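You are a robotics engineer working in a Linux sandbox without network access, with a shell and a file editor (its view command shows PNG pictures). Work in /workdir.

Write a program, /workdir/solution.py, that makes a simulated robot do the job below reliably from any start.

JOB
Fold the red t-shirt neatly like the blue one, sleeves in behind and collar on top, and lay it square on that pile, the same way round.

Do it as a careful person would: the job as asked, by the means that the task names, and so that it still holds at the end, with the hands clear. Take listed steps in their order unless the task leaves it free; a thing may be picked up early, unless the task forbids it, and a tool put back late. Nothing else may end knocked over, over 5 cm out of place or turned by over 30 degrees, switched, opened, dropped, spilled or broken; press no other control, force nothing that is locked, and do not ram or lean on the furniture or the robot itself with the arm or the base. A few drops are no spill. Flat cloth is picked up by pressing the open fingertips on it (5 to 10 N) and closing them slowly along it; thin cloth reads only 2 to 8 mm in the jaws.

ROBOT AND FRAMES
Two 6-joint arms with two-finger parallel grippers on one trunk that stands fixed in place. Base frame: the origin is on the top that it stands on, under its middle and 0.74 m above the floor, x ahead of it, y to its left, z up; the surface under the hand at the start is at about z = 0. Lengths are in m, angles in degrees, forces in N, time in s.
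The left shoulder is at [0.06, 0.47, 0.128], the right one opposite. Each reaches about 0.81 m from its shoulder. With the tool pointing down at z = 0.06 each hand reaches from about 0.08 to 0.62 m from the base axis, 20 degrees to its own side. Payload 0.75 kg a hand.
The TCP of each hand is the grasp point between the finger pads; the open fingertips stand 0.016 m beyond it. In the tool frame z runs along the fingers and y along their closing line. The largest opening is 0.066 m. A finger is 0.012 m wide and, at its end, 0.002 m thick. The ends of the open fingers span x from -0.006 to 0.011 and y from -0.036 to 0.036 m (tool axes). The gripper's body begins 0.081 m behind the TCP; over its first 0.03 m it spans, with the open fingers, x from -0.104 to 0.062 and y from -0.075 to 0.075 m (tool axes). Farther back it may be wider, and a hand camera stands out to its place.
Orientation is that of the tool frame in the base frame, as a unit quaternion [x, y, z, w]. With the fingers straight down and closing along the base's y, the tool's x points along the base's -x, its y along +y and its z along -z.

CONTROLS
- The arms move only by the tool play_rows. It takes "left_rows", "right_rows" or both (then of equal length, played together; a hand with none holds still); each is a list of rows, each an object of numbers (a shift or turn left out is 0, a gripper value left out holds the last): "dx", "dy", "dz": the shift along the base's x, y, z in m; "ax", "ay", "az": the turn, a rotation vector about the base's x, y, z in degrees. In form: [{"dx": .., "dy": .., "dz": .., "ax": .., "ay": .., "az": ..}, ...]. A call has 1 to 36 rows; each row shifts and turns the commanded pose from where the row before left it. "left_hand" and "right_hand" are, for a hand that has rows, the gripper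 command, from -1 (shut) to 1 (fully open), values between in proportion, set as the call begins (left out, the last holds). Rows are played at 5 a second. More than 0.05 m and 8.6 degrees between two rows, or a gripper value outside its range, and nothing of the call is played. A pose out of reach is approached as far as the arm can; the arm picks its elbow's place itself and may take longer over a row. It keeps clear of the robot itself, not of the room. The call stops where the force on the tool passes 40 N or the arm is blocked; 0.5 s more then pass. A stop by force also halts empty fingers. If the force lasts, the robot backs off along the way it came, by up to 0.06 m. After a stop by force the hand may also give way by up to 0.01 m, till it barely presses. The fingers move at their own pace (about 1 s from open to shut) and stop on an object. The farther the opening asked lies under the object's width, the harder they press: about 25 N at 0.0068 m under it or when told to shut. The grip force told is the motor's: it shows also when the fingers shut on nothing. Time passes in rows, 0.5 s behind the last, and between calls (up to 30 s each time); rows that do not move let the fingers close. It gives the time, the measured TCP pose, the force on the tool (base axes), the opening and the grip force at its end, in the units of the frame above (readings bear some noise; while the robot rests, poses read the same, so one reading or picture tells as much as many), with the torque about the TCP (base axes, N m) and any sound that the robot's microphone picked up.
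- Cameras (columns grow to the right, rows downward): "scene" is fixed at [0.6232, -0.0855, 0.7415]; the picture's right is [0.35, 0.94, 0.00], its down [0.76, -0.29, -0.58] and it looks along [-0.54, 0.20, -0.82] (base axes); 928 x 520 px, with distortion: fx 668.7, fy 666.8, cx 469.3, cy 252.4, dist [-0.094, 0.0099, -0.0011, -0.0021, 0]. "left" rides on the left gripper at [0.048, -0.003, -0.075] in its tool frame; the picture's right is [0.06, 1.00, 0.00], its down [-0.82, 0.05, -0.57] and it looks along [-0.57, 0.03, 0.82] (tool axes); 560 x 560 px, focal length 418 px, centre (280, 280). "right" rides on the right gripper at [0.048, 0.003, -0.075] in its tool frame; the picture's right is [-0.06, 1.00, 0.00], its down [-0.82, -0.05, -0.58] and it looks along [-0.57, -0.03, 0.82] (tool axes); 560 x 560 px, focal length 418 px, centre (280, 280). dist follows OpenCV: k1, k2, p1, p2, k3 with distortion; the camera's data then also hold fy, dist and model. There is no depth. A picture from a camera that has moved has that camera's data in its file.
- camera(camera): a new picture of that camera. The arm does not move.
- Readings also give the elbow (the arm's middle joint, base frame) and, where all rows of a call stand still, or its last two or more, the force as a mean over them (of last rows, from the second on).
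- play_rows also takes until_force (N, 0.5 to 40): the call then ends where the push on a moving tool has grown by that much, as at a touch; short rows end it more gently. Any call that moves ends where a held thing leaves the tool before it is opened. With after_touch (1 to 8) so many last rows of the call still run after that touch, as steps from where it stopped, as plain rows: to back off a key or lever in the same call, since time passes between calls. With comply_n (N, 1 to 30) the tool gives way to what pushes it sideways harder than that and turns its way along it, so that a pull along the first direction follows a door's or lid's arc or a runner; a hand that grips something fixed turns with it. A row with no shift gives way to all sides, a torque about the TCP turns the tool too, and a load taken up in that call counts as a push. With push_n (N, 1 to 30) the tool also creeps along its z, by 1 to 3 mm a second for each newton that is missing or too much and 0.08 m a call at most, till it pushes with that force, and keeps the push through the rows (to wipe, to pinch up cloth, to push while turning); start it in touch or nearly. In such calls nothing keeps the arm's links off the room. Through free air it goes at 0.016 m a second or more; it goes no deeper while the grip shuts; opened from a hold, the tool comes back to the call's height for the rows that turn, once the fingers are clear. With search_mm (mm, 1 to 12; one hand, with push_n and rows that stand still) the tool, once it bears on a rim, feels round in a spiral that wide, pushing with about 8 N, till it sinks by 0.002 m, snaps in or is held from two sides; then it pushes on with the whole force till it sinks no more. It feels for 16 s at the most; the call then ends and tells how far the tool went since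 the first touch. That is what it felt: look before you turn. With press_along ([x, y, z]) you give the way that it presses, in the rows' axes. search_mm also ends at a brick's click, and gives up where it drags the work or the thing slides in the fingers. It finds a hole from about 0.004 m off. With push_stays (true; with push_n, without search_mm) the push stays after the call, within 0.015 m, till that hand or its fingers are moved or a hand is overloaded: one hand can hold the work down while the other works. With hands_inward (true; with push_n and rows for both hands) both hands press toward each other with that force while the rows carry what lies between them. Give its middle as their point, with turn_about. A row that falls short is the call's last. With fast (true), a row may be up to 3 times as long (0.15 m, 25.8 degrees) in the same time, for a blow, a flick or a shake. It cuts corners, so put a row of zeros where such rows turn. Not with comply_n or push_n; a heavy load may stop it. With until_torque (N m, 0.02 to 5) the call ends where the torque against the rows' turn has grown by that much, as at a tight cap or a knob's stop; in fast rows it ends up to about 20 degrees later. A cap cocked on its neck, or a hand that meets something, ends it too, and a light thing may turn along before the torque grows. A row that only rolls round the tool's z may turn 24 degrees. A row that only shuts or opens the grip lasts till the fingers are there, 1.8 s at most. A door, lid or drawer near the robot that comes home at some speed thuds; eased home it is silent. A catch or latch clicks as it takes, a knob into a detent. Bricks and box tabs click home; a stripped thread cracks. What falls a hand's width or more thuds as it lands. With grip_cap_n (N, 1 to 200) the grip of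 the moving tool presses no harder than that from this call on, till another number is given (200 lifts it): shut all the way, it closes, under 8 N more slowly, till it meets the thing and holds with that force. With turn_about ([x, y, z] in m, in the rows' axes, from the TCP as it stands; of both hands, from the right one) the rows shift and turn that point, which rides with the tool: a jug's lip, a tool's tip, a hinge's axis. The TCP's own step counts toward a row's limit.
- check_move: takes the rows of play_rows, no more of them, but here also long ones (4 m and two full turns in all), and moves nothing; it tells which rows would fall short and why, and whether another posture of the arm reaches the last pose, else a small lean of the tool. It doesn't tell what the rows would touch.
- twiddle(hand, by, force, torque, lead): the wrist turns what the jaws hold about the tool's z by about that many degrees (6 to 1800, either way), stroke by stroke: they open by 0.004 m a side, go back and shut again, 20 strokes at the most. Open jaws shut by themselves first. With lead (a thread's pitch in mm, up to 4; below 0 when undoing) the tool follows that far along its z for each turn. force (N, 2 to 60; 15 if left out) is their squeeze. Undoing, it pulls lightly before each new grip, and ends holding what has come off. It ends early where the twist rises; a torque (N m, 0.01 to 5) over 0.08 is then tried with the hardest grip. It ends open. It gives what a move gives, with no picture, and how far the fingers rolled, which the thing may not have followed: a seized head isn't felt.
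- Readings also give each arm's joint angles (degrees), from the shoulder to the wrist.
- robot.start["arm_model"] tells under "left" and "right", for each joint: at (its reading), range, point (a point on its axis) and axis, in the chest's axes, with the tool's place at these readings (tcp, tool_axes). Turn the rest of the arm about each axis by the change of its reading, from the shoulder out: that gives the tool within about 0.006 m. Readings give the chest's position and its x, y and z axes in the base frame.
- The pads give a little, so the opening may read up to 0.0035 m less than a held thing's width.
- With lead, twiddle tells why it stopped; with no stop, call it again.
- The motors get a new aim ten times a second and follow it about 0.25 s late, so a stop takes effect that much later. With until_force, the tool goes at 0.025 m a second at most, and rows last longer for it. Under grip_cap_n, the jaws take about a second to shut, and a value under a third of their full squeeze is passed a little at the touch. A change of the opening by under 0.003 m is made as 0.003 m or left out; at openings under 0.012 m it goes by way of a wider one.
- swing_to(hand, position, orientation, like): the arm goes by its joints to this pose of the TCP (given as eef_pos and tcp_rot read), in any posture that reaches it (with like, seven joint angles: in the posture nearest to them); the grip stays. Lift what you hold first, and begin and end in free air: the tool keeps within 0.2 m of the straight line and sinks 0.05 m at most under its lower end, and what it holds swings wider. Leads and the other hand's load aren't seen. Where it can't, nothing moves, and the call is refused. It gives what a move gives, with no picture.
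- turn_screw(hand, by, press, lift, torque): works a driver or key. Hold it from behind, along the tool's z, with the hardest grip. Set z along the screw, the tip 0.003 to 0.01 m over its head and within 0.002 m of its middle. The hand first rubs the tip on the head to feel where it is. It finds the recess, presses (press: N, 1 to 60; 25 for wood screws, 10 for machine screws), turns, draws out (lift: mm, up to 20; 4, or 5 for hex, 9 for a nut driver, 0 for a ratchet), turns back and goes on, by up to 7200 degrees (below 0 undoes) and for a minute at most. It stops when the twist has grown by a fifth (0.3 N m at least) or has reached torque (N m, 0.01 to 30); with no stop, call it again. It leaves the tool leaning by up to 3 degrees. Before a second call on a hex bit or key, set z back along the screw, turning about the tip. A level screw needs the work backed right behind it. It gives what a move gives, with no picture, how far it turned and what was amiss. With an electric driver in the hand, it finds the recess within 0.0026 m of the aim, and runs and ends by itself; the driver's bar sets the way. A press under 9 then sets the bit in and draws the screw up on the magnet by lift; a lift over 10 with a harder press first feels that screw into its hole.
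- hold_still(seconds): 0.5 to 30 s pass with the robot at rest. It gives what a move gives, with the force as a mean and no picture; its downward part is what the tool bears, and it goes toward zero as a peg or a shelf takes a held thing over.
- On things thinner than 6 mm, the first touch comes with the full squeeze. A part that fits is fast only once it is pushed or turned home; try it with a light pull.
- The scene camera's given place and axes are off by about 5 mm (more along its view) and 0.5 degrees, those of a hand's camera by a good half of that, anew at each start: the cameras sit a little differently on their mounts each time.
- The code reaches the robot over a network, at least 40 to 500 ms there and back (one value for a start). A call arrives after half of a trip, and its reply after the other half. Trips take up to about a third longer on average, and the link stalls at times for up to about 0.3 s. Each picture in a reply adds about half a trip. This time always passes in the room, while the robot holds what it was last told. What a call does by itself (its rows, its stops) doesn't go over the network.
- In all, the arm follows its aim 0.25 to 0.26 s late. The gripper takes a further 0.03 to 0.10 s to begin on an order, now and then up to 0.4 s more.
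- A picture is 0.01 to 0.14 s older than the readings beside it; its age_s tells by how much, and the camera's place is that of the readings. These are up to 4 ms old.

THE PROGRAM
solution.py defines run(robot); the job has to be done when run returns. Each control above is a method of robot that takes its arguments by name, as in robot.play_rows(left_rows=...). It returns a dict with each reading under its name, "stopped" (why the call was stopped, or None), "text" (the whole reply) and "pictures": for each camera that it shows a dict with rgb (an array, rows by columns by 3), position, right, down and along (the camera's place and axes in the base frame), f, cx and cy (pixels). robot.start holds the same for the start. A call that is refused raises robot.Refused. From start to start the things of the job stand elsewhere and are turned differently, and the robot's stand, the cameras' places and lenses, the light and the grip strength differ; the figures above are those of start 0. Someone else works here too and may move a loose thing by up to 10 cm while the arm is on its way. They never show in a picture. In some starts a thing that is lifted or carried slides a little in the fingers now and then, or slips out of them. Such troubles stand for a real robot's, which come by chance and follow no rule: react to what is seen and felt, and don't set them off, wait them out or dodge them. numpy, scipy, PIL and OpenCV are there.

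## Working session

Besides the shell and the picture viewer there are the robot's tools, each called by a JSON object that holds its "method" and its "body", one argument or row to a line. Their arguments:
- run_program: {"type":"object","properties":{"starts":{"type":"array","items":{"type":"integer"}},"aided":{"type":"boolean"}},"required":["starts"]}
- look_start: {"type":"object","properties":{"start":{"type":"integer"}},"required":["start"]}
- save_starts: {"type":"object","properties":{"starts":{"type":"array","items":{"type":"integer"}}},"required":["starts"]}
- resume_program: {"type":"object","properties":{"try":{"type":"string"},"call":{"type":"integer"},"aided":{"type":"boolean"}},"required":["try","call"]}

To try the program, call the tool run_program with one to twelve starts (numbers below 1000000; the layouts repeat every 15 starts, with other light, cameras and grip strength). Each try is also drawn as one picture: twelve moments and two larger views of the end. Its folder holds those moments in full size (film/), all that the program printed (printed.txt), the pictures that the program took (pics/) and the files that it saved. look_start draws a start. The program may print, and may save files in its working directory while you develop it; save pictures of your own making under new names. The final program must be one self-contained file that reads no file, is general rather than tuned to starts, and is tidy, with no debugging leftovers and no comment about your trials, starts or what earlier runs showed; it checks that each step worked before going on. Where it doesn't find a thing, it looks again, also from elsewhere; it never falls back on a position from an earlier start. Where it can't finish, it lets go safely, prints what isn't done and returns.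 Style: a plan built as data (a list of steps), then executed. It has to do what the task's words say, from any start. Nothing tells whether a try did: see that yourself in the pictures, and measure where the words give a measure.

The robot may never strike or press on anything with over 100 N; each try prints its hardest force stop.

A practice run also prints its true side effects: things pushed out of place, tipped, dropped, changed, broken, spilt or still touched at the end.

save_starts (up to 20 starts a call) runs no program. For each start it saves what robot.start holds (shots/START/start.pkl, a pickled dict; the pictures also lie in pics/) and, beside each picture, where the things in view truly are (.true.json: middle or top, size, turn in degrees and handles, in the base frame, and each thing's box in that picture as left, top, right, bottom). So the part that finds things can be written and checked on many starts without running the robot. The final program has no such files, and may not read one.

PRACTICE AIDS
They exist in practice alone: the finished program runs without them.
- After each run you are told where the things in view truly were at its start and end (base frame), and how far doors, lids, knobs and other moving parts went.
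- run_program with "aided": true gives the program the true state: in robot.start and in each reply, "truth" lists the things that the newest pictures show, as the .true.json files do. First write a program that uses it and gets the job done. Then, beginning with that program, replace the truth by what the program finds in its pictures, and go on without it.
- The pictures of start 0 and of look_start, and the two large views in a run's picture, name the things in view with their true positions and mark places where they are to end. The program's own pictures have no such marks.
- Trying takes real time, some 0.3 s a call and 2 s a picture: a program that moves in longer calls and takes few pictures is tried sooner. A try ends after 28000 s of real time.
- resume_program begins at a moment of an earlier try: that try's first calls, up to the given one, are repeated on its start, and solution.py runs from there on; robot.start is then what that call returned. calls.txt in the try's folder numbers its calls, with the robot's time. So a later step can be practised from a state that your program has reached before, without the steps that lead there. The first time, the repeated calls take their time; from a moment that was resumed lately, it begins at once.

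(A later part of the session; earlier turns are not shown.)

```bash
cd /workdir && cat src/c_shape.py src/d_arms.py
```

```text
class Box(collections.namedtuple("Box", "middle up length width")):
    def beyond(self, points):
        """How far points lie outside the box."""
        return (abs(turned(points - self.middle, -heading(self.up))) - np.array(self[2:]) / 2).max(-1)


class Shape:
    """The largest patch of one colour that all the views show on a level plane."""

    def __init__(self, views, colour, z):
        self.views, self.colour, self.z = views, colour, z
        coloured, clear = np.swapaxes([view.from_above((colour, "clear"), z=z) for view in views], 0, 1)
        mask = morph(morph(clear.any(0) & (coloured | ~clear).all(0), cv2.MORPH_CLOSE, 1), cv2.MORPH_OPEN, 1)
        rims = cv2.findContours(mask.astype(np.uint8), cv2.RETR_EXTERNAL, cv2.CHAIN_APPROX_NONE)[0]
        rim = max(rims, key=cv2.contourArea, default=np.zeros((1, 1, 2), np.int32))
        self.mask = cv2.drawContours(np.zeros(TABLE.shape, np.uint8), [rim], 0, 1, cv2.FILLED) > 0
        self.outline = TABLE.place(rim[:, 0, ::-1])
        self.area = self.mask.sum() * TABLE.cell ** 2
        self.middle = TABLE.xy[self.mask].mean(0)
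        self.found = self.area > 0.008
        self.unseen = TABLE.xy[morph(self.mask, cv2.MORPH_DILATE, 2) & ~clear.any(0)]
        self.whole = self.found and not len(self.unseen)

    def has_moved(self, view):
        """Whether a close view shows the patch elsewhere."""
        coloured, wood, clear = view.from_above((self.colour, "wood", "clear"), z=self.z)
        wrong = coloured & ~morph(self.mask, cv2.MORPH_DILATE, 8) | wood & morph(self.mask, cv2.MORPH_ERODE, 8)
        near = clear & (np.linalg.norm(TABLE.xy - view.pivot[:2], axis=2) < 0.09)
        note("moved", (wrong & near).sum() / max(1, near.sum()))
        return (wrong & near).sum() > 0.07 * near.sum()

    def farthest(self, direction):
        return self.outline[np.argmax(self.outline @ direction)]

    def farthest_from(self, point):
        return self.outline[np.argmax(np.linalg.norm(self.outline - point, axis=1))]

    def rim_from(self, start, direction):
        """Where a ray from inside last leaves the shape."""
        ray = start + np.arange(0, 0.5, 0.001)[:, None] * direction
        return ray[max(np.flatnonzero(TABLE.sample(self.mask, ray)), default=0)]

    def edge(self, start, outward, half_length):
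        """A straight stretch of the outline: its middle, outward normal and unevenness."""
        across = turned(outward, 90)
        stations = np.linspace(-half_length, half_length, 25)
        depth = np.array([(self.rim_from(start + across * s, outward) - start) @ outward for s in stations])
        slope = np.sort((depth[12:] - depth[:13]) / half_length)[2:-2].mean()
        level = depth - slope * stations
        return start + outward * np.median(level), unit(outward - slope * across), np.ptp(level)

    def inside_tip(self, tip, depth):
        """The point that lies so far inside a tip of the outline."""
        cells = TABLE.xy[self.mask]
        return tip + depth * unit(cells[np.linalg.norm(cells - tip, axis=1) < 0.035].mean(0) - tip)

    def box(self, up, margin=0.0):
        local = turned(self.outline, -heading(up))
        size = np.ptp(local, axis=0) + TABLE.cell + 2 * margin
        return Box(turned((local.min(0) + local.max(0)) / 2, heading(up)), up, *size)

    def tightest_box(self, near):
        boxes = [self.box(turned(near, angle)) for angle in np.arange(-45, 45, 0.5)]
        return min(boxes, key=lambda box: box.length * box.width)

    def squared_box(self, near):
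        """The box that runs along the two sides and the lower edge."""
        up = self.tightest_box(near).up
        return self.box(unit(sum(turned(self.edge(self.middle, turned(up, side), 0.06)[1], -side) for side in (90, 180, 270))))

    def collar(self, up, spine):
        """The lowest point of a front neckline's seam on the line up from spine, and how clearly the seam shows."""
        grid = Grid(self.outline.min(0) - 0.01, self.outline.max(0) + 0.01, 0.001)
        allowed = TABLE.sample(self.mask, grid.xy + up * 0.027) & ~TABLE.sample(self.mask, grid.xy + up * 0.07)
        allowed &= abs((grid.xy - spine) @ turned(up, 90)) < 0.04
        best = (self.middle, 0.0)
        for view in self.views:
            light, cloth = view.from_above(("light", self.colour), grid, self.z)
            cloth = morph(morph(cloth, cv2.MORPH_CLOSE, 3) & TABLE.sample(self.mask, grid.xy), cv2.MORPH_ERODE, 4)
            if not cloth.any():
                continue
            dark = blur_within(light, cloth, 3) - blur_within(light, cloth, 1.2)
            dark = np.tanh(dark / (3 * np.median(abs(dark[cloth])) + 1e-6)).astype(np.float32) * cloth
            for radius, swing in itertools.product((0.046, 0.052, 0.058, 0.064), (-10, 0, 10)):
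                arc = (turned(up, swing) - way(heading(up) + swing + np.linspace(-60, 60, 200)).T) * radius
                kernel = np.zeros((141, 141), np.float32)
                np.add.at(kernel, tuple(np.round(70 + arc / grid.cell).astype(int).T), 1 / len(arc))
                score = cv2.filter2D(dark, -1, kernel, borderType=cv2.BORDER_CONSTANT) * allowed
                if score.max() > best[1]:
                    apex = grid.place(np.unravel_index(score.argmax(), score.shape))
                    best = (apex + (turned(up, swing) - up) * radius, score.max())
        return best
# ---------------------------------------------------------------- moving

PARKED = {hand: np.array([0.33, 0.3 * SIDE[hand], 0.33, 0, 10, 0]) for hand in HANDS}


def pinch_pose(hand, spot, yaw, slant=0.0, floor=0.0, leeway=60):
    """The reachable pose, jaws level and nearest to this yaw and slant, with the fingertips on a spot."""
    options = itertools.product(range(-leeway, leeway + 1, 5), range(-45, 46, 3))
    for twist, lean in sorted(options, key=lambda option: 1.5 * option[0] ** 2 + (option[1] - slant) ** 2):
        pose = np.r_[spot, floor, yaw + twist, way(yaw + twist) * lean]
        if not (strain(hand, pose) or strain(hand, shifted(pose, up=0.05)) or meets_trunk(pose)):
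            return pose
    raise Trouble("the place is out of reach")


def yaws_for(hand, spot, closing):
    """The yaws, within the wrist's roll, at which the jaws close along that heading."""
    out = heading(spot - SHOULDER[hand][:2])
    nearest = wrap(closing + 90 - out, 180)
    return [out + roll for roll in (nearest, nearest - 180, nearest + 180) if abs(roll) < 160]


def view_pose(hand, target, both):
    """A high pose whose camera sees the target between the open fingers."""
    out = unit(target - SHOULDER[hand][:2])
    place = np.r_[SHOULDER[hand][:2] + 0.4 * out, 0.48 if both else 0.44]
    if both:
        place[1] = SIDE[hand] * max(SIDE[hand] * place[1], 0.07)
    sight = unit(np.r_[target, -0.09] - place)
    below = np.r_[SIDE[hand] * Y if both else -out, 0]
    below = unit(below - sight * (below @ sight))
    return as_pose(hand, place, Rotation.align_vectors([sight, below], [[-0.74, 0, 0.672], [-0.672, 0, -0.74]])[0])


def kept_apart(poses, gap=0.02):
    """The poses, within reach and with the wrists leant away from each other as needed."""
    poses = {hand: within_reach(hand, pose) for hand, pose in poses.items()}
    for _ in range(25):
        if len(poses) < 2 or gap_between(poses) > gap:
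            break
        across = unit(poses["left"][:2] - poses["right"][:2])
        poses = {hand: within_reach(hand, poses[hand] - np.r_[0, 0, 0, 0, 2 * SIDE[hand] * across]) for hand in HANDS}
    return poses


def subdivided(route, step, turn):
    """The route with enough poses between for the given shift and turn a row."""
    fine = route[:1]
    for start, end in zip(route, route[1:]):
        change = {hand: end[hand] - start[hand] for hand in start}
        count = int(np.ceil(max(max(np.linalg.norm(c[:3]) / step, (abs(c[3]) + np.linalg.norm(c[4:])) / turn, 1)
                                for c in change.values())))
        fine += [{hand: start[hand] + change[hand] * (k + 1) / count for hand in start} for k in range(count)]
    return fine


class Arms:
    """Plays routes, which are lists of {hand: pose}."""

    def __init__(self, robot):
        self.robot, self.reading = robot, robot.start
        self.shut = dict.fromkeys(HANDS, False)

    def pose(self, hand):
        return as_pose(hand, np.array(self.reading[hand + "_eef_pos"]), Rotation.from_quat(self.reading[hand + "_tcp_rot"]))

    def moved(self, hands, across=(0, 0), up=0.0):
        return {hand: shifted(self.pose(hand), across, up) for hand in hands}

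    def raised(self, hands, z):
        return {hand: shifted(self.pose(hand), up=max(0, z - self.pose(hand)[2])) for hand in hands}

    def holds(self, hand):
        return self.shut[hand] and self.reading[hand + "_width"] > 0.001

    def view(self, camera, picture=None):
        picture = picture or self.robot.camera(camera=camera)["pictures"][camera]
        if camera not in HANDS:
            return View(picture)
        return View(picture, self.reading[camera + "_eef_pos"], self.reading[camera + "_width"])

    def play(self, route, step=0.045, turn=8, opening=None, pause=0, **options):
        hands = list(route[0])
        route = [{hand: self.pose(hand) for hand in hands}] + [kept_apart(poses, 0.01) for poses in route]
        route = route[:1] + [kept_apart(poses, 0.01) for poses in subdivided(route, step, turn)[1:]]
        limit = 3 if options.get("fast") else 1
        route = subdivided(route, 0.047 * limit, 8.5 * limit) + route[-1:] * pause
        for first in range(0, len(route) - 1, 36):
            part, call = route[first:first + 37], dict(options)
            for hand in hands:
                call[hand + "_rows"] = [self.row(a[hand], b[hand]) for a, b in zip(part, part[1:])]
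                if opening is not None:
                    call[hand + "_hand"], self.shut[hand] = 2 * opening / WIDE_OPEN - 1, opening == 0
            self.reading = self.robot.play_rows(**call)
            if self.reading["stopped"] and "until_force" not in options:
                raise Trouble(self.reading["stopped"])
            if any(np.linalg.norm(self.pose(hand)[:3] - part[-1][hand][:3]) > 0.06 for hand in hands):
                raise Trouble("a hand did not get where it was sent")

    @staticmethod
    def row(start, end):
        shift = on_tool(end, TCP) - on_tool(start, TCP)
        turn = (attitude(end) * attitude(start).inv()).as_rotvec(degrees=True)
        return dict(zip(("dx", "dy", "dz", "ax", "ay", "az"), np.r_[shift, turn].tolist()))

    def park(self, hands):
        hands = [hand for hand in hands if np.linalg.norm((self.pose(hand) - PARKED[hand])[:3]) > 0.05]
        if hands:
            self.play([self.raised(hands, 0.2), {hand: PARKED[hand] for hand in hands}], step=0.07, turn=16, fast=True)

    def hover(self, grasps, opening):
        above = [{hand: shifted(pose, up=z) for hand, pose in grasps.items()} for z in (0.16, 0.06)]
        self.play([self.raised(grasps, 0.15), kept_apart(above[0])], step=0.06, turn=14, opening=opening, fast=True)
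        self.play(above[1:], step=0.035)

    def press(self, grasps, push):
        """Sets the fingertips down and pushes till they bear and sink no more."""
        self.play([{hand: shifted(pose, up=0.01) for hand, pose in grasps.items()}], step=0.02)
        for _ in range(5):
            before = self.moved(grasps)
            self.play([before], pause=2, push_n=push, press_along=[0, 0, -1])
            if all(before[hand][2] - self.pose(hand)[2] < 0.002 and self.reading[hand + "_force"][2] > 0.8 * push for hand in grasps):
                break

    def rub(self, route, push):
        """Sets the fingertips down at the route's start and takes them along it with that push."""
        self.press(route[0], push)
        for poses in route[1:]:
            poses = {hand: shifted(pose, up=self.pose(hand)[2] - pose[2]) for hand, pose in poses.items()}
            self.play([poses], step=0.012, push_n=push, press_along=[0, 0, -1])
            expect(all(np.linalg.norm((self.pose(hand) - poses[hand])[:2]) < 0.03 for hand in poses), "the fingers are stuck")

    def skim(self, route, z):
        """Takes the fingertips along a route just above the table, in short strokes that hold the height."""
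        for poses in route[:1] + subdivided(route, 0.03, 8):
            self.play([{hand: shifted(pose, up=z) for hand, pose in poses.items()}], step=0.015, until_force=16)
            behind = max(np.linalg.norm((self.pose(hand) - poses[hand])[:2]) for hand in poses)
            expect(behind < 0.045, "the fingers are stuck")
            z += 0.002 * (behind > 0.015)

    def let_go(self, hands, ahead, opening=0.02):
        """Opens a little and wipes the pinched ridge flat on the way out."""
        self.play([self.moved(hands)], opening=opening)
        self.play([self.moved(hands, ahead * 0.03, 0.012), self.moved(hands, ahead * 0.05, 0.08)])
```

```bash
cd /workdir && cat src/e_carry.py src/g_plan.py
```

```text
# ---------------------------------------------------------------- carrying with two hands

class Station(collections.namedtuple("Station", "middle z spin tilt span inward", defaults=(0, 0 * X, None, 10))):
    """Where two hands hold the line between their pinches; with no inward, they lean as at the pinch."""

    def poses(self, grasps):
        line = (grasps["left"] - grasps["right"])[:2]
        along, span = turned(unit(line), self.spin), self.span or np.linalg.norm(line) - 0.003
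        poses = {}
        for hand, grasp in grasps.items():
            lean = turned(grasp[4:], self.spin) if self.inward is None else -SIDE[hand] * along * self.inward
            poses[hand] = np.r_[self.middle + SIDE[hand] * along * span / 2, self.z, grasp[3] + self.spin, self.tilt + lean]
        return poses


class Swing(collections.namedtuple("Swing", "goals angle z tilt")):
    """Where two pinches are when they have gone so far along an arch, which stands at height z, to their goals."""

    def poses(self, grasps):
        back, up = way(self.angle)
        poses = {}
        for hand, grasp in grasps.items():
            half = (self.goals[hand] - grasp[:2]) / 2
            height = self.z + VAR.get("arch", 0.75) * up * np.linalg.norm(half)
            poses[hand] = grasp + np.r_[half * (1 - back), height, 0, -unit(half) * self.tilt]
        return poses


def choose_grasps(spots, legs, inward, closing=None):
    """Pinches at two spots, by default across the line between them, that leave the wrists the most room."""
    along = unit(spots["left"] - spots["right"])
    closing = heading(along) + 90 if closing is None else heading(closing)
    options = []
    for yaws in itertools.product(*(yaws_for(hand, spots[hand], closing) for hand in HANDS)):
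        for lean in range(inward, 46, 3):
            grasps = {hand: pinch_pose(hand, spots[hand], yaw, -SIDE[hand] * lean * (along @ way(yaw)))
                      for hand, yaw in zip(HANDS, yaws)}
            if gap_between(grasps) > 0.015:
                route = [grasps] + [at.poses(grasps) for leg in legs for at in leg]
                rolls = np.abs([[posture(hand, poses[hand])[3] for hand in HANDS] for poses in route]).max(0)
                if rolls.max() < 185:
                    options.append((rolls.sum() + 20 * np.maximum(rolls - 155, 0).sum() + 3 * lean, grasps))
                break
    expect(options, "there is no room for both hands")
    return min(options, key=lambda option: option[0])[1]


def between_hands(a, b):
    """Two spots, each given to the hand on its side."""
    return dict(zip(HANDS, sorted((a, b), key=lambda spot: -spot[1])))


def span_of(spots):
    return np.linalg.norm(spots["left"] - spots["right"])


def spin_to(spots, up):
    """The turn that brings the line between two spots square to a direction."""
    return wrap(heading(up) + 90 - heading(spots["left"] - spots["right"]))


# ---------------------------------------------------------------- pushing with one hand

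def pushing_route(box, goal, up):
    """Fingertip poses that push a box toward a goal and a heading, as far as one hand can with its fingertips leading."""
    quarter = round(heading(turned(goal - box.middle, -heading(box.up))) / 90)
    ahead, behind = turned(box.up, 90 * quarter), (box.length, box.width)[quarter % 2] / 2 + 0.008
    travel, aside = turned(goal - box.middle, -heading(ahead))
    course = turned((1, np.clip(1.15 * aside / max(travel, 0.001), -0.35, 0.35)), heading(ahead))
    spin = np.clip(wrap(heading(up) - heading(box.up)), -100 * travel, 100 * travel)

    def stroke(hand):
        yaw = heading(ahead) if quarter % 2 else yaws_for(hand, box.middle - ahead * behind, heading(ahead) + 90)[0]
        with contextlib.suppress(Trouble):
            for part in np.linspace(0, 1, 2 + int(travel / 0.07)):
                spot = box.middle + course * travel * part - turned(course * behind + ahead * 0.022 * (part == 0), spin * part)
                pose = pinch_pose(hand, spot, yaw + spin * part, 12 * (way(yaw) @ ahead), leeway=0)
                expect(pose[4:] @ ahead > -4, "the fingertips would not lead")
                yield {hand: pose}

    return max((list(stroke(hand)) for hand in sorted(HANDS, key=lambda hand: -SIDE[hand] * goal[1])), key=len)
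# ---------------------------------------------------------------- the plan
# A step whose check fails is done again up to "repeats" times; any other setback
# leads back to clearing the bench and spreading the shirt anew.

Step = collections.namedtuple("Step", "goal action check repeats")
PLAN = [
    Step("find the shirt and the pile", Job.survey, Job.room_to_work, 3),
    Step("clear the bench", Job.clear_bench, Job.pile_home, 8),
    Step("spread the shirt", Job.spread, Job.hem, 0),
    Step("lay it flat, front up", Job.lay_flat, Job.lies_even, 4),
    Step("fold one side and sleeve behind", Job.fold_first_side, Job.first_fold, 0),
    Step("fold the other side and sleeve behind", Job.fold_second_side, Job.strip, 0),
    Step("turn the shirt lengthwise", Job.turn_lengthwise, Job.strip, 0),
    Step("fold it in half, collar on top", Job.fold_across, Job.packet, 0),
    Step("make room for the pile", Job.slide_aside, Job.room_made, 2),
    Step("line the pile up", Job.line_up_pile, Job.pile_in_line, 4),
    Step("slide the pile to where both hands reach it", Job.fetch_pile, Job.pile_near, 5),
    Step("lay the shirt square on the pile", Job.lay_on_pile, Job.on_pile, 0),
    Step("slide the pile back to its place", Job.return_pile, Job.pile_home, 8),
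]
RESTART, LAST = 1, len(PLAN) - 1
MOST_MISSES = 6
PATIENCE = 1500  # s of the robot's time after which the job is not begun anew


def attempt(job, step, setbacks):
    """Does a step until its check passes; gives the last setback if it never does."""
    job.misses = 0
    while True:
        acted = False
        note(TAG.__setitem__(0, step.action.__name__.replace("_", "")) or "begin")
        try:
            step.action(job)
            acted = True
            step.check(job)
            return None
        except setbacks as setback:
            note("SETBACK", setback, "")
            with contextlib.suppress(*setbacks):
                job.free_hands()
            job.misses += 1
            harmless = isinstance(setback, Missed) and not acted
            if job.misses > (MOST_MISSES if harmless else step.repeats * acted):
                job.lies = job.lies if acted else "anyhow"
                return setback


def run(robot):
    job, done = Job(robot), 0
    setbacks = (Trouble, robot.Refused)
    while done < len(PLAN):
        setback = attempt(job, PLAN[done], setbacks)
        if setback is None:
            done += 1
        elif RESTART < done < LAST and job.arms.reading["t"] < VAR.get("patience", PATIENCE):
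            done = RESTART
        else:
            if job.home and done < LAST:
                attempt(job, PLAN[LAST], setbacks)
            undone = PLAN[done:] if job.home else PLAN[done:LAST]
            print(f"Stopped, as {setback}. Not done: " + "; ".join(step.goal for step in undone) + ".")
            break
    with contextlib.suppress(*setbacks):
        job.arms.park(HANDS)
```

```bash
cd /workdir && sed -n 1,260p src/f_job.py
```

```text
# ---------------------------------------------------------------- the job

SLEEVE_SPAN = 0.425     # between pinches at the two sleeve ends
BODY_WIDTH = 0.29
NECK_WIDTH = 0.092
PILE_HEIGHT = 0.041
PILE_RIM = 0.004        # the rounded edge of a folded shirt, which its patch of colour leaves out
COLLAR_SHOWS = 0.52     # seam score from which a front neckline counts as seen
TOLERANCE = 0.025       # for the size and the edges of the folded shirt


class Eyes:
    """Finds patches of colour with the hand cameras, tied together by a chart of the table's grain."""

    def __init__(self, arms):
        self.arms = arms
        self.grain, self.cover = np.zeros((2, *TABLE.shape), np.float32)
        self.squint = collections.defaultdict(lambda: np.zeros(2))  # how far a camera looks beside its aim

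    def views_of(self, target, hands):
        arms, charted = self.arms, self.cover.any()
        arms.park([hand for hand in HANDS if hand not in hands])
        poses = {hand: view_pose(hand, target - self.squint[hand, len(hands)], len(hands) == 2) for hand in hands}
        arms.play([arms.raised(hands, 0.15), poses], step=0.07, turn=16, opening=WIDE_OPEN, fast=True)
        views = [arms.view(camera) for camera in (hands if charted else (*hands, "scene"))]
        for view, ties in zip(views, register(views, self.grain / np.maximum(self.cover, 1) if charted else None)):
            if ties >= 20:
                grain = view.grain() * (self.cover < 4)
                self.grain += grain
                self.cover += grain != 0
        for hand, view in zip(hands, views):
            self.squint[hand, len(hands)] = np.clip(self.squint[hand, len(hands)] + view.aim() - target, -0.08, 0.08)
        return views[:len(hands)]

    def find(self, colour, z, places, hands=HANDS):
        """Looks at the places in turn, and aims anew until all of the patch has been seen."""
        for target in places:
            views = []
            for _ in range(4):
                if len(hands) == 2:
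                    target = np.clip(target, (0.2, -0.3), (0.5, 0.3))
                views += self.views_of(target, hands)
                shape = Shape(views, colour, z)
                if shape.whole or not shape.found:
                    break
                hidden = shape.unseen[np.argmax(np.linalg.norm(shape.unseen - shape.middle, axis=1))]
                target = shape.middle + 0.4 * (hidden - shape.middle)
            if shape.found:
                return shape
        raise Missed(f"the {colour} shirt is not to be seen")


class Job:
    """What is known about the table, the steps that work on it and the measures that check them."""

    def __init__(self, robot):
        self.arms = Arms(robot)
        self.eyes = Eyes(self.arms)
        self.shirt = None                   # the red shape, until it is touched
        self.bench = np.array([0.34, 0.0])  # the middle of the free part of the table
        self.meeting = None                 # the place there to which the pile is fetched
        self.room = (-0.3, 0.3)             # how far that part goes along y
        self.whereabouts = self.bench       # where the red shirt should be
        self.up = X                         # from its hem to its collar
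        self.folded_side = -X               # from its middle to the first side fold
        self.lies = "as found"              # how it was last put down in spreading it
        self.face_down = False
        self.pile = self.home = None        # the pile's box now, and before it was fetched
        self.pile_top = None                # the shape of the uppermost shirt on it
        self.seat = None                    # shift and turn of the pile under the red shirt
        self.misses = 0                     # how often the present step has been begun in vain

    # ------------------------------------------------------------ looking and measuring

    def look(self, z=0.005):
        if self.shirt is None:
            self.shirt = self.eyes.find("red", z, [self.whereabouts] + [self.bench + y * Y for y in (0, -0.3, 0.3)])
        elif self.shirt.z != z:
            self.shirt = Shape(self.shirt.views, "red", z)
        self.whereabouts = self.shirt.middle
        return self.shirt

    def look_at_pile(self, guess):
        hand = "left" if guess[1] > 0 else "right"
        places = [guess] + [np.array([0.4, y * SIDE[hand]]) for y in (0.3, 0.6, 0.1)]
        if self.seat:
            self.pile_top = top = self.eyes.find("red", PILE_HEIGHT + 0.015, places, [hand])
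            box = top.squared_box(self.pile.up)
            shift, turn = self.seat
            self.pile = self.pile._replace(middle=box.middle + turned(shift, heading(box.up)), up=turned(box.up, turn))
        else:
            self.pile_top = top = self.eyes.find("blue", PILE_HEIGHT - 0.01, places, [hand])
            expect(top.whole and top.area > 0.02, "the blue shirt is partly hidden", Missed)
            box = top.tightest_box(X)
            ups = [turned(box.up, angle) for angle in (0, 90, 180, 270)]
            up = max(ups, key=lambda up: up @ self.pile.up if self.pile else top.collar(up, box.middle)[1])
            self.pile = top.box(up, PILE_RIM)
        note("pile", self.pile)

    def lane(self, y, right, left):
        """The y nearest to this one that keeps so far from the things on the right and on the left."""
        return np.clip(y, self.room[0] + right, self.room[1] - left)

    def hem(self):
        """The middle of the hem, the way up the shirt from there, and the body's width."""
        shirt = self.look()
        middle, down, uneven = shirt.edge(shirt.middle, -self.up, 0.09)
        sides = [shirt.edge(middle - down * 0.08, turned(down, angle), 0.05) for angle in (90, -90)]
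        across = unit(sides[0][1] - sides[1][1])
        width = (sides[0][0] - sides[1][0]) @ across
        note("hem", middle, down, uneven, width, [side[1:] for side in sides], shirt.area)
        square = all(abs(side[1] @ down) < 0.25 for side in sides) and max(uneven, sides[0][2], sides[1][2]) < 0.02
        expect(square and abs(width - BODY_WIDTH) < 0.035, "the hem does not lie straight")
        return middle + turned(down, 90) * (((sides[0][0] + sides[1][0]) / 2 - middle) @ across), -down, width

    def front(self):
        """The middles of the hem and of the neckline, and the width, of the shirt that lies open, front up."""
        middle, self.up, width = self.hem()
        collar, clarity = self.shirt.collar(self.up, middle)
        expect((self.shirt.farthest(self.up) - middle) @ self.up > 1.2 * BODY_WIDTH, "the top of the shirt is turned in")
        self.face_down = clarity < COLLAR_SHOWS
        note("clarity", clarity)
        expect(not self.face_down, "the front of the collar does not show")
        return middle, collar, width

    def lies_even(self):
        middle, collar, width = self.front()
        across, top, slack = turned(self.up, 90), self.shirt.farthest(self.up), 0.006 * self.misses
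        drops = [(top - self.shirt.rim_from(middle + across * width * side, self.up)) @ self.up for side in (0.4, -0.4)]
        note("front", "skew", (collar - middle) @ across, drops)
        expect(max(drops) < 0.055 + slack and abs((collar - middle) @ across) < 0.02 + slack, "the shirt lies askew")
        expect(BODY_WIDTH - width < 0.015 + 2 * slack, "the shirt lies in folds")

    def first_fold(self):
        """The middle of the folded edge, the way across the shirt from there, and how far off the neck lies."""
        shirt, half = self.look(), self.pile.width / 2
        edge, outward, uneven = shirt.edge(shirt.tightest_box(X).middle, self.folded_side, 0.12)
        self.up = turned(outward, 90) * np.sign(turned(outward, 90) @ self.up)
        seam, beyond, _ = shirt.edge(edge - self.up * 0.1 - outward * 0.1, -outward, 0.06)
        waist = (edge - seam) @ outward - BODY_WIDTH / 2
        neck = (edge - shirt.farthest(self.up - 0.25 * outward)) @ outward - NECK_WIDTH / 2
        note("side1", edge, outward, uneven, "waist", waist, "neck", neck, "taper", beyond @ self.up)
        expect(uneven < 0.025 and abs(beyond @ self.up) < 0.25 and abs(waist - half) < 0.022, "the first side fold is crooked")
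        return edge, -outward, neck if abs(neck - waist) < 0.02 else waist

    def neat(self, box, fill):
        """Checks that the folded shirt is as wide as the pile and fills its box."""
        note("neat", box.middle, heading(box.up), box[2:], "fill", self.shirt.area / box.length / box.width)
        expect(abs(box.width - self.pile.width) < TOLERANCE, "the folded shirt is not as wide as the pile")
        expect(self.shirt.area > fill * box.length * box.width, "the folded shirt is not square")
        return box

    def strip(self):
        return self.neat(self.look(0.01).tightest_box(self.up), 0.8)

    def packet(self, floor=0.0):
        shirt = self.look(floor + 0.015)
        box = self.neat(shirt.squared_box(self.up), 0.78)
        self.up = box.up
        expect(abs(box.length - self.pile.length) < TOLERANCE, "the folded shirt is not as long as the pile")
        return box

    def room_made(self):
        middle, up, _, _ = self.packet()
        gap = self.shirt.farthest(-X)[0] - self.meeting[0] - self.pile.length / 2
        expect(gap > 0.016 and abs(middle[1] - self.meeting[1]) < 0.04 and abs(heading(up)) < 12 + 6 * self.misses, "the shirt is in the pile's way")

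    def pile_in_line(self):
        expect(abs(self.pile.middle[0] - self.meeting[0]) < 0.032, "the pile would run into the shirt")

    def pile_near(self):
        expect(all(abs(self.pile.middle - self.meeting) < (0.028, 0.04)), "the pile is not within reach")

    def on_pile(self):
        self.pile_top, pile = self.look(PILE_HEIGHT + 0.015), self.pile
        box = self.pile_top.squared_box(self.up)
        self.seat = turned(pile.middle - box.middle, -heading(box.up)), heading(pile.up) - heading(box.up)
        self.packet(PILE_HEIGHT)
        square, blue = self.shirt.box(pile.up), Shape(self.shirt.views, "blue", PILE_HEIGHT)
        beside = turned(square.middle - pile.middle, -heading(pile.up))
        collar, clarity = self.shirt.collar(box.up, box.middle)
        bare = box.beyond(blue.outline)
        note("laid", beside, heading(box.up) - heading(pile.up), square[2:], "collar", (collar - box.middle) @ turned(box.up, 90), clarity, "bare", bare.min(), bare.max())
        expect(clarity > 0.8 * COLLAR_SHOWS and abs((collar - box.middle) @ turned(box.up, 90)) < TOLERANCE, "the collar is not in the middle")
        expect(max(abs(beside) + abs(np.subtract(square[2:], pile[2:])) / 2) < TOLERANCE, "the shirt is not square on the pile")
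        expect(not bare.min() < TOLERANCE < bare.max(), "the pile is not under the shirt")

    def pile_home(self):
        if self.home:
            note("home", self.pile.middle - self.home.middle, heading(self.pile.up) - heading(self.home.up))
            expect(np.linalg.norm(self.pile.middle - self.home.middle) < min(0.01 + 0.005 * self.misses, 0.035), "the pile is not in its place")
        self.home = None

    # ------------------------------------------------------------ handling

    def inset(self, depth):
        """How far inside an edge to pinch: deeper after each miss."""
        return depth + 0.003 * min(self.misses, 3)

    def approach(self, shape, poses, opening):
        self.arms.hover(poses, opening)
        if self.misses < 2:
            expect(not any(shape.has_moved(self.arms.view(hand)) for hand in poses), "something has been moved", Missed)

    def take(self, grasps, opening, push=6):
        shirt, self.shirt = self.shirt, None
        self.approach(shirt, grasps, opening)
        self.arms.press(grasps, push)
        self.arms.play([self.arms.moved(grasps)], opening=0)
        if not all(map(self.arms.holds, grasps)):
            self.arms.let_go(grasps, 0 * X, opening)
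            raise Missed("a pinch caught no cloth")

    def carry(self, grasps, legs, ahead, opening=0.036, release=0.02, push=6, step=0.04):
        """Pinches with both hands, takes them along the legs' stations and lets go."""
        self.take(grasps, opening, push)
        note(VAR.get("peek") == TAG[0] and [self.arms.view(c) for c in HANDS] and "" or "")
        for leg in legs:
            self.arms.play([kept_apart(at.poses(grasps)) for at in leg], step=step, pause=2 if leg[-1].z > 0.2 else 0)
            expect(all(map(self.arms.holds, HANDS)), "the cloth slipped out")
            note(VAR.get("peek") == TAG[0] and [self.arms.view(c) for c in (*HANDS, "scene")] and "" or "")
        self.arms.let_go(HANDS, ahead, release)

    def fold_over(self, spots, goals, ahead, thickness, opening, inward):
        """Takes two spots of an edge over the shirt and lays them down at their goals."""
        legs = [[Swing(goals, angle, 0.004 + thickness * angle / 180, tilt) for angle, tilt in leg]
                for leg in (((25, 0), (50, 0), (80, 0)), ((110, 10), (135, 20), (160, 25), (180, 25)))]
        self.carry(choose_grasps(spots, legs, inward, ahead), legs, ahead, opening, step=0.032)

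    def slide(self, middle, apart, goal, spin, opening):
        """Presses on the shirt to both sides of its middle and slides that to the goal, turned by spin."""
        route = [{} for _ in range(2 + int(abs(spin) / 25))]
        for hand, arm in between_hands(apart, -apart).items():
            yaw = heading(goal + turned(arm, spin) - SHOULDER[hand][:2]) - spin
            for part, poses in zip(np.linspace(0, 1, len(route)), route):
                poses[hand] = pinch_pose(hand, middle + (goal - middle) * part + turned(arm, spin * part), yaw + spin * part)
        route = [kept_apart(poses) for poses in route]
        shirt, self.shirt = self.shirt, None
        self.approach(shirt, route[0], opening)
        self.arms.rub(route, 4)
        self.up, self.whereabouts = turned(self.up, spin), goal

    def trail(self, hand):
        """Lets the shirt hang from one hand and draws it out on the free table."""
        self.arms.park([other for other in HANDS if other != hand])
        side, y, here = SIDE[hand], self.bench[1], self.arms.pose(hand)
        if self.home:
            places = [(0.54, self.lane(-0.05, 0.16, 0.24), z) for z in (0.4, 0.06)]
        else:
            places = [(0.55, y + side * 0.15, 0.51), (0.23, y - side * 0.11, 0.07), (0.18, y - side * 0.15, 0.015)]
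        route = [np.r_[place, here[3], 0, 0] for place in [(*here[:2], 0.3), (0.42, y + side * 0.15, 0.54)] + places]
        self.whereabouts = np.mean(places, axis=0)[:2]
        self.arms.play([{hand: pose} for pose in route], step=0.04)
        self.arms.let_go([hand], 0 * X, 0.04)

    def draw_out(self, spot, floor=0.0):
        hand = "left" if spot[1] + self.bench[1] > 0 else "right"
        self.arms.park([other for other in HANDS if other != hand])
        self.take({hand: pinch_pose(hand, spot, heading(spot - SHOULDER[hand][:2]), floor=floor)}, 0.032)
        self.trail(hand)
```

```bash
cd /workdir && sed -n 260,480p src/f_job.py; cat dev/exp.py; cat dev/res.py; cat dev/build.py; cat dev/ed.py; ls dev
```

```text
        self.trail(hand)

    def free_hands(self):
        """Lays down what the hands still hold and lifts them."""
        holding = sorted(filter(self.arms.holds, HANDS), key=lambda hand: -SIDE[hand] * self.bench[1])[:1]
        others = [hand for hand in HANDS if hand not in holding]
        self.arms.play([self.arms.moved(others)], opening=WIDE_OPEN)
        self.arms.play([self.arms.raised(others, 0.15)])
        for hand in holding:
            self.trail(hand)

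    def push_pile(self, goals, up):
        """Slides the pile by its lowest shirt toward the first of the goals for which a hand gets behind it."""
        routes = [route for route in (pushing_route(self.pile, goal, up) for goal in goals) if len(route) > 1]
        expect(routes, "no hand gets behind the pile")
        route = routes[0]
        (hand, start), = route[0].items()
        back = unit((start - route[-1][hand])[:2])
        self.arms.park([other for other in HANDS if other != hand])
        with contextlib.suppress(Trouble):
            self.approach(self.pile_top, route[0], WIDE_OPEN)
            self.arms.skim(route, 0.011)
        reached = self.pile.middle + (self.arms.pose(hand) - start)[:2] + back * 0.02
        self.arms.play([self.arms.moved([hand], back * 0.02, 0.012), self.arms.moved([hand], back * 0.03, 0.1)])
        self.look_at_pile(reached)

    # ------------------------------------------------------------ steps

    def survey(self):
        first = [self.arms.view(camera, picture) for camera, picture in self.arms.robot.start["pictures"].items()]
        red = max((Shape([view], "red", 0.02) for view in first), key=lambda shape: shape.area)
        self.shirt, self.whereabouts = None, red.middle if red.found else self.bench
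        views = self.look().views
        blue = max((Shape([view], "blue", PILE_HEIGHT) for view in views), key=lambda shape: shape.area)
        self.look_at_pile(blue.middle if blue.found else np.array([0.4, -0.4]))
        bare = np.any([np.any(view.from_above(("wood", "red")), axis=0) for view in views + self.pile_top.views], axis=0)
        things = TABLE.xy[morph(~bare, cv2.MORPH_OPEN, 4) & (abs(TABLE.xy[..., 0] - 0.36) < 0.17)][:, 1]
        y = self.shirt.middle[1]
        self.room = things[things < y - 0.1].max(initial=-0.6), things[things > y + 0.1].min(initial=0.6)
        self.bench = np.array([0.34, self.lane(-0.05 if self.room[0] < -0.26 else 0.05, 0.25, 0.255)])
        self.meeting = np.array([0.295, self.lane(np.sign(self.pile.middle[1]) * 0.1, 0.18, 0.24)])

    def room_to_work(self):
        note("room", self.room, self.bench)
        expect(self.room[1] - self.room[0] > SLEEVE_SPAN, "there is no room to spread the shirt")

    def clear_bench(self):
        """After a setback: takes the shirt off the fetched pile and pushes that back."""
        if self.home:
            self.seat = None
            shirt = self.look(PILE_HEIGHT)
            cells = TABLE.xy[morph(shirt.mask, cv2.MORPH_ERODE, 6)]
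            beyond = self.pile.beyond(cells)
            if beyond.min() < 0:
                self.draw_out(cells[beyond.argmin()], PILE_HEIGHT)
            self.look_at_pile(self.pile.middle)
            self.shirt = None
            self.return_pile()

    def stretch_out(self, spots, span):
        """Lifts the shirt by two spots, draws them so far apart and lays it out."""
        spin, y = spin_to(spots, X), self.bench[1]
        lift = [Station(sum(spots.values()) / 2, 0.11, inward=24),
                Station((0.45, y), 0.32, spin, span=max(0.29, span_of(spots) - 0.01), inward=30),
                Station((0.5, y), 0.31, spin, span=span, inward=30)]
        lay = [Station((x, y), z, spin, span=span - 0.003, inward=30) for x, z in ((0.48, 0.266), (0.28, 0.066), (0.21, 0.016))]
        self.carry(choose_grasps(spots, [lift, lay], 24), [lift, lay], 0 * X, opening=0.045, release=0.04)
        self.whereabouts = self.bench

    def spread(self):
        """Stretches the shirt between the sleeve ends that stick out, or else works toward them tip by tip."""
        shirt = self.look(0.008)
        self.up, self.face_down = -X, True
        rim = shirt.outline
        if self.lies == "as found":
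            lines = rim[:, None] - rim
            tips = rim[list(np.unravel_index(np.argmax(np.linalg.norm(lines, axis=2) + 0.15 * lines[..., 1]), lines.shape[:2]))]
        else:
            reach = np.min([np.linalg.norm(rim - SHOULDER[hand][:2], axis=1) for hand in HANDS], axis=0)
            far = rim[np.argmax(rim[:, 0] - 5 * np.maximum(reach - 0.69, 0))]
            tips = far, shirt.farthest_from(far)
        first, second = (shirt.inside_tip(tip, self.inset(0.015 if self.lies == "as found" else 0.009)) for tip in tips)
        spots = between_hands(first, second)
        span = span_of(spots)
        note("tips", self.lies, span, shirt.area)
        if self.lies == "as found" or self.lies == "stretched" and shirt.area > VAR.get("triangle", 0.062):
            self.stretch_out(spots, SLEEVE_SPAN)
            self.lies = "stretched"
        elif self.lies == "drawn by a tip" and span > 0.36:
            self.stretch_out(spots, min(span + 0.03, max(span, SLEEVE_SPAN)))
            self.lies = "stretched"
        else:
            self.draw_out(first)
            self.lies = "drawn out" if self.lies == "anyhow" else "drawn by a tip"

    def lay_flat(self):
        """Hangs the shirt from its hem corners and lays it out, turned over if it lies face down."""
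        middle, up, _ = self.hem()
        self.lies = "anyhow"
        y, across = self.bench[1], turned(up, 90)
        spots = between_hands(*(self.shirt.rim_from(middle + up * 0.016, side) - side * 0.015 - up * VAR.get("out0", 0.005) for side in (across, -across)))
        spin, span = spin_to(spots, X), span_of(spots) - VAR.get("slack0", 0.002)
        back = np.sign(up[0]) * (-1 if self.face_down else 1)
        lift = [Station(middle + up * 0.03, 0.065), Station((0.345 - np.sign(up[0]) * 0.015, y), 0.255, span=span)]
        lift += [Station((0.345 + back * out, y), 0.385, spin, span=span) for out in (0.11, 0.205)]
        lay = [Station((0.345 + back * out, y), z, spin, max(back, 0) * tilt * X, span)
               for out, z, tilt in ((0.172, 0.348, 0), (-0.13, 0.055, 20), (-0.187, 0.008, 30))]
        self.carry(choose_grasps(spots, [lift, lay], 12), [lift, lay], -back * X, opening=VAR.get("op0", 0.048))
        self.up, self.face_down, self.whereabouts = back * X, False, self.bench

    def fold_first_side(self):
        """Hangs the shirt from one fold line, turns it crosswise and lays it face down with that side on top."""
        middle, collar, width = self.front()
        up = unit(collar - middle)
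        hands = HANDS if self.bench[1] > 0 else HANDS[::-1]
        side = turned(up, -90 * SIDE[hands[0]] * np.sign(up[0]))
        inside = (middle + collar) / 2 + side * (self.pile.width / 2)
        high, low = (self.shirt.rim_from(inside - side * gathered, end) - end * self.inset(0.026)
                     for end, gathered in ((up, 0), (-up, (BODY_WIDTH - width) / 2)))
        spots = dict(zip(hands, (high, low)))
        spin = spin_to(spots, X)
        ahead = -X * np.sign(turned(side, spin)[0])
        start, centre = (low + high) / 2, np.array([0.35, self.lane(0.02 * SIDE[hands[0]], 0.22, 0.27)])
        end = centre + ahead * 0.125
        lift = [Station(start - side * 0.02, 0.065), Station((start + centre * X) / 2, 0.285),
                Station(centre * (1, 0.5), 0.38, spin * 0.3), Station(centre, 0.38, spin * 0.65),
                Station(centre - ahead * 0.11, 0.38, spin), Station(end - ahead * 0.33, 0.372, spin)]
        lay = [Station(end - ahead * 0.32, 0.32, spin), Station(end - ahead * 0.06, 0.055, spin, -15 * ahead),
               Station(end - ahead * 0.01, 0.009, spin, -VAR.get("tilt1", 30) * ahead)]
        legs = [[at._replace(span=span_of(spots) + VAR.get("taut1", 0.013)) for at in leg] for leg in (lift, lay)]
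        self.carry(choose_grasps(spots, legs, 0), legs, ahead * 0.7, VAR.get("op1", 0.05), push=VAR.get("push1", 6))
        self.up, self.folded_side, self.whereabouts = turned(up, spin), ahead, centre

    def fold_second_side(self):
        """Folds the other side over by its hem corner and the end of its sleeve."""
        edge, out, neck = self.first_fold()
        corner, cuff = (self.shirt.inside_tip(self.shirt.farthest(out + lean * self.up), self.inset(0.018)) for lean in (-1, 0.4))
        hinge = edge @ out + self.pile.width + 0.6 * (neck - self.pile.width / 2) + VAR.get("wide2", 0.008)
        spots = between_hands(corner, cuff)
        goals = between_hands(corner - 2 * out * max(corner @ out - hinge + VAR.get("taper", 0.012), VAR.get("least", 0.04)), cuff - 2 * out * (cuff @ out - hinge))
        self.fold_over(spots, goals, -out, 0.006, 0.036, 6)
        self.whereabouts = edge + out * neck

    def turn_lengthwise(self):
        """Turns the strip on the table till its collar points to the robot."""
        middle, self.up, length, _ = self.strip()
        goal = np.array([0.32, self.lane(0.0, 0.18, 0.23)])
        self.slide(middle, self.up * (length / 2 - 0.05), goal, wrap(180 - heading(self.up)), WIDE_OPEN)

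    def spots_at_end(self, box, end, depth, inset):
        """Two spots so deep inside one end of the folded shirt and so far from its sides."""
        inside = box.middle + end * (box.length / 2 - 0.06)
        left, right = (self.shirt.edge(inside, turned(end, angle), 0.03)[0] for angle in (90, -90))
        half = turned(end, 90) * max(np.linalg.norm(left - right) / 2 - inset, 0.056)
        pair = [(left + right) / 2 + side for side in (half, -half)]
        out = np.mean([(self.shirt.rim_from(spot, end) - spot) @ end for spot in pair]) - self.inset(depth)
        return between_hands(*(spot + end * out for spot in pair))

    def fold_across(self):
        """Folds the shoulders over on to the hem."""
        middle, down, length, _ = box = self.strip()
        spots = self.spots_at_end(box, down, VAR.get("deep3", 0.018), VAR.get("inset3", 0.022))
        landing = self.spots_at_end(box, -down, VAR.get("land", 0.032), 0.03)
        shift = (sum(landing.values()) - sum(spots.values())) / 2
        self.fold_over(spots, {hand: spot + shift for hand, spot in spots.items()}, -down * VAR.get("wipe3", 0.4), 0.012, VAR.get("op3", 0.046), 0)
        self.up, self.whereabouts = -down, middle - down * length / 4

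    def slide_aside(self):
        """Slides the folded shirt beyond the place where the pile is to stand."""
        middle, up, length, _ = self.packet()
        goal = self.meeting + X * (self.pile.length / 2 + 0.051 + length / 2)
        self.slide(middle, 0.05 * turned(up, 90), goal, -heading(up), 0.02)

    def line_up_pile(self):
        """Brings the pile so near the robot that it will pass the folded shirt."""
        self.look_at_pile(self.pile.middle)
        self.home = self.home or self.pile
        beside = np.sign(self.pile.middle[1] - self.meeting[1]) * (self.pile.width + 0.027)
        self.push_pile([self.meeting + (0.01, beside)], X)

    def fetch_pile(self):
        self.push_pile([self.meeting], X)

    def lay_on_pile(self):
        """Lifts the folded edge and draws the shirt up on to the pile by it."""
        self.shirt = None
        box, pile = self.packet(), self.pile
        spots = self.spots_at_end(box, -box.up, VAR.get("deep", 0.011), VAR.get("inset", 0.024))
        start, spin = sum(spots.values()) / 2, spin_to(spots, pile.up)
        end = pile.middle - pile.up * (box.length / 2 - VAR.get("gather", 0.022))

        def station(place, z, spin, tilt):
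            return Station(place, PILE_HEIGHT + z, spin, tilt * pile.up, span_of(spots) - VAR.get("slack", 0.002), None)

        high = VAR.get("high", 0.09)
        top = station(0.6 * start + 0.4 * end, high, spin, 20)
        legs = [[station(start - pile.up * 0.005, -0.01, 0, 0)], [station(start - pile.up * 0.02, 0.025, 0.3 * spin, 5)], [top], [top],
                [station(end + pile.up * 0.08, 0.08, spin, 20)], [station(end + pile.up * 0.04, 0.045, spin, 20)], [station(end, 0.015, spin, 20)]]
        self.carry(choose_grasps(spots, legs, 0), legs, -pile.up, VAR.get("op4", 0.04), push=8, step=0.02, release=0.025)
        self.up, self.whereabouts = pile.up, pile.middle

    def return_pile(self):
        """Pushes the pile out into line with its place and then home; on a long way it halts short, to aim anew."""
        home, here = self.home.middle, self.pile.middle
        out, along = home - here
        goals = [here + (out + 0.008) * X] if out > 0.025 else []
        goals.append(home + (0.008, -0.12 * np.sign(along)) if abs(along) > 0.2 else home)
        if out > 0.035:
            goals.append(np.array([home[0], self.meeting[1]]))
        with contextlib.suppress(Trouble):
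            self.push_pile(goals, self.home.up)
TABLE_OF_VARS = {'all': dict(wall=4200)}
TABLE_OF_VARS = {'all': dict(wall=900, patience=0, peek='foldfirstside', taut1=.014)}
PLAN[:] = [PLAN[0], PLAN[4]]
import glob,sys,pickle,re,numpy as np
parts=[open(f).read() for f in sorted(glob.glob('/workdir/src/*.py'))]
if len(sys.argv)>1:
    K={tuple(float(x) for x in np.round(pickle.load(open(f,'rb'))['left_eef_pos'],4)):int(f.split('/')[-2]) for f in glob.glob('/workdir/shots/*/start.pkl')}
    parts+=[open('/workdir/dev/hook.py').read(),'KEYS='+repr(K)+'\n']+[open('/workdir/dev/'+f).read() for f in sys.argv[1:]]
s='\n\n'.join(parts)
if len(sys.argv)==1:
    s=re.sub(r'(?m)^ *note\(.*\n','',s); s=re.sub(r'VAR\.get\("\w+", ([^()]*)\)',r'\1',s); assert 'VAR' not in s and 'note(' not in s
compile(s,'s','exec'); open('/workdir/solution.py','w').write(s)
def sub(f,a,b):
    f=F.get(f,f); s=open(f).read(); assert s.count(a)==1,(f,a,s.count(a)); open(f,'w').write(s.replace(a,b))
def between(f,a,b,new):
    f=F.get(f,f); s=open(f).read(); i=s.index(a); j=s.index(b,i) if b else len(s); open(f,'w').write(s[:i]+new+s[j:])
import glob
F={f.split('/')[-1][0]:f for f in glob.glob('/workdir/src/*.py')}
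base.py
base0.py
build.py
col.py
cross.py
ed.py
even.py
exp.py
exp2.py
fake.py
hook.py
land.py
lib.py
mont.py
pinches.py
push.py
pw.py
pw2.py
raw.py
res.py
shove.py
steps.py
strips.py
sum.py
t1.py
t2.py
t3.py
t4.py
t5.py
t6.py
top.py
vis0.py
```

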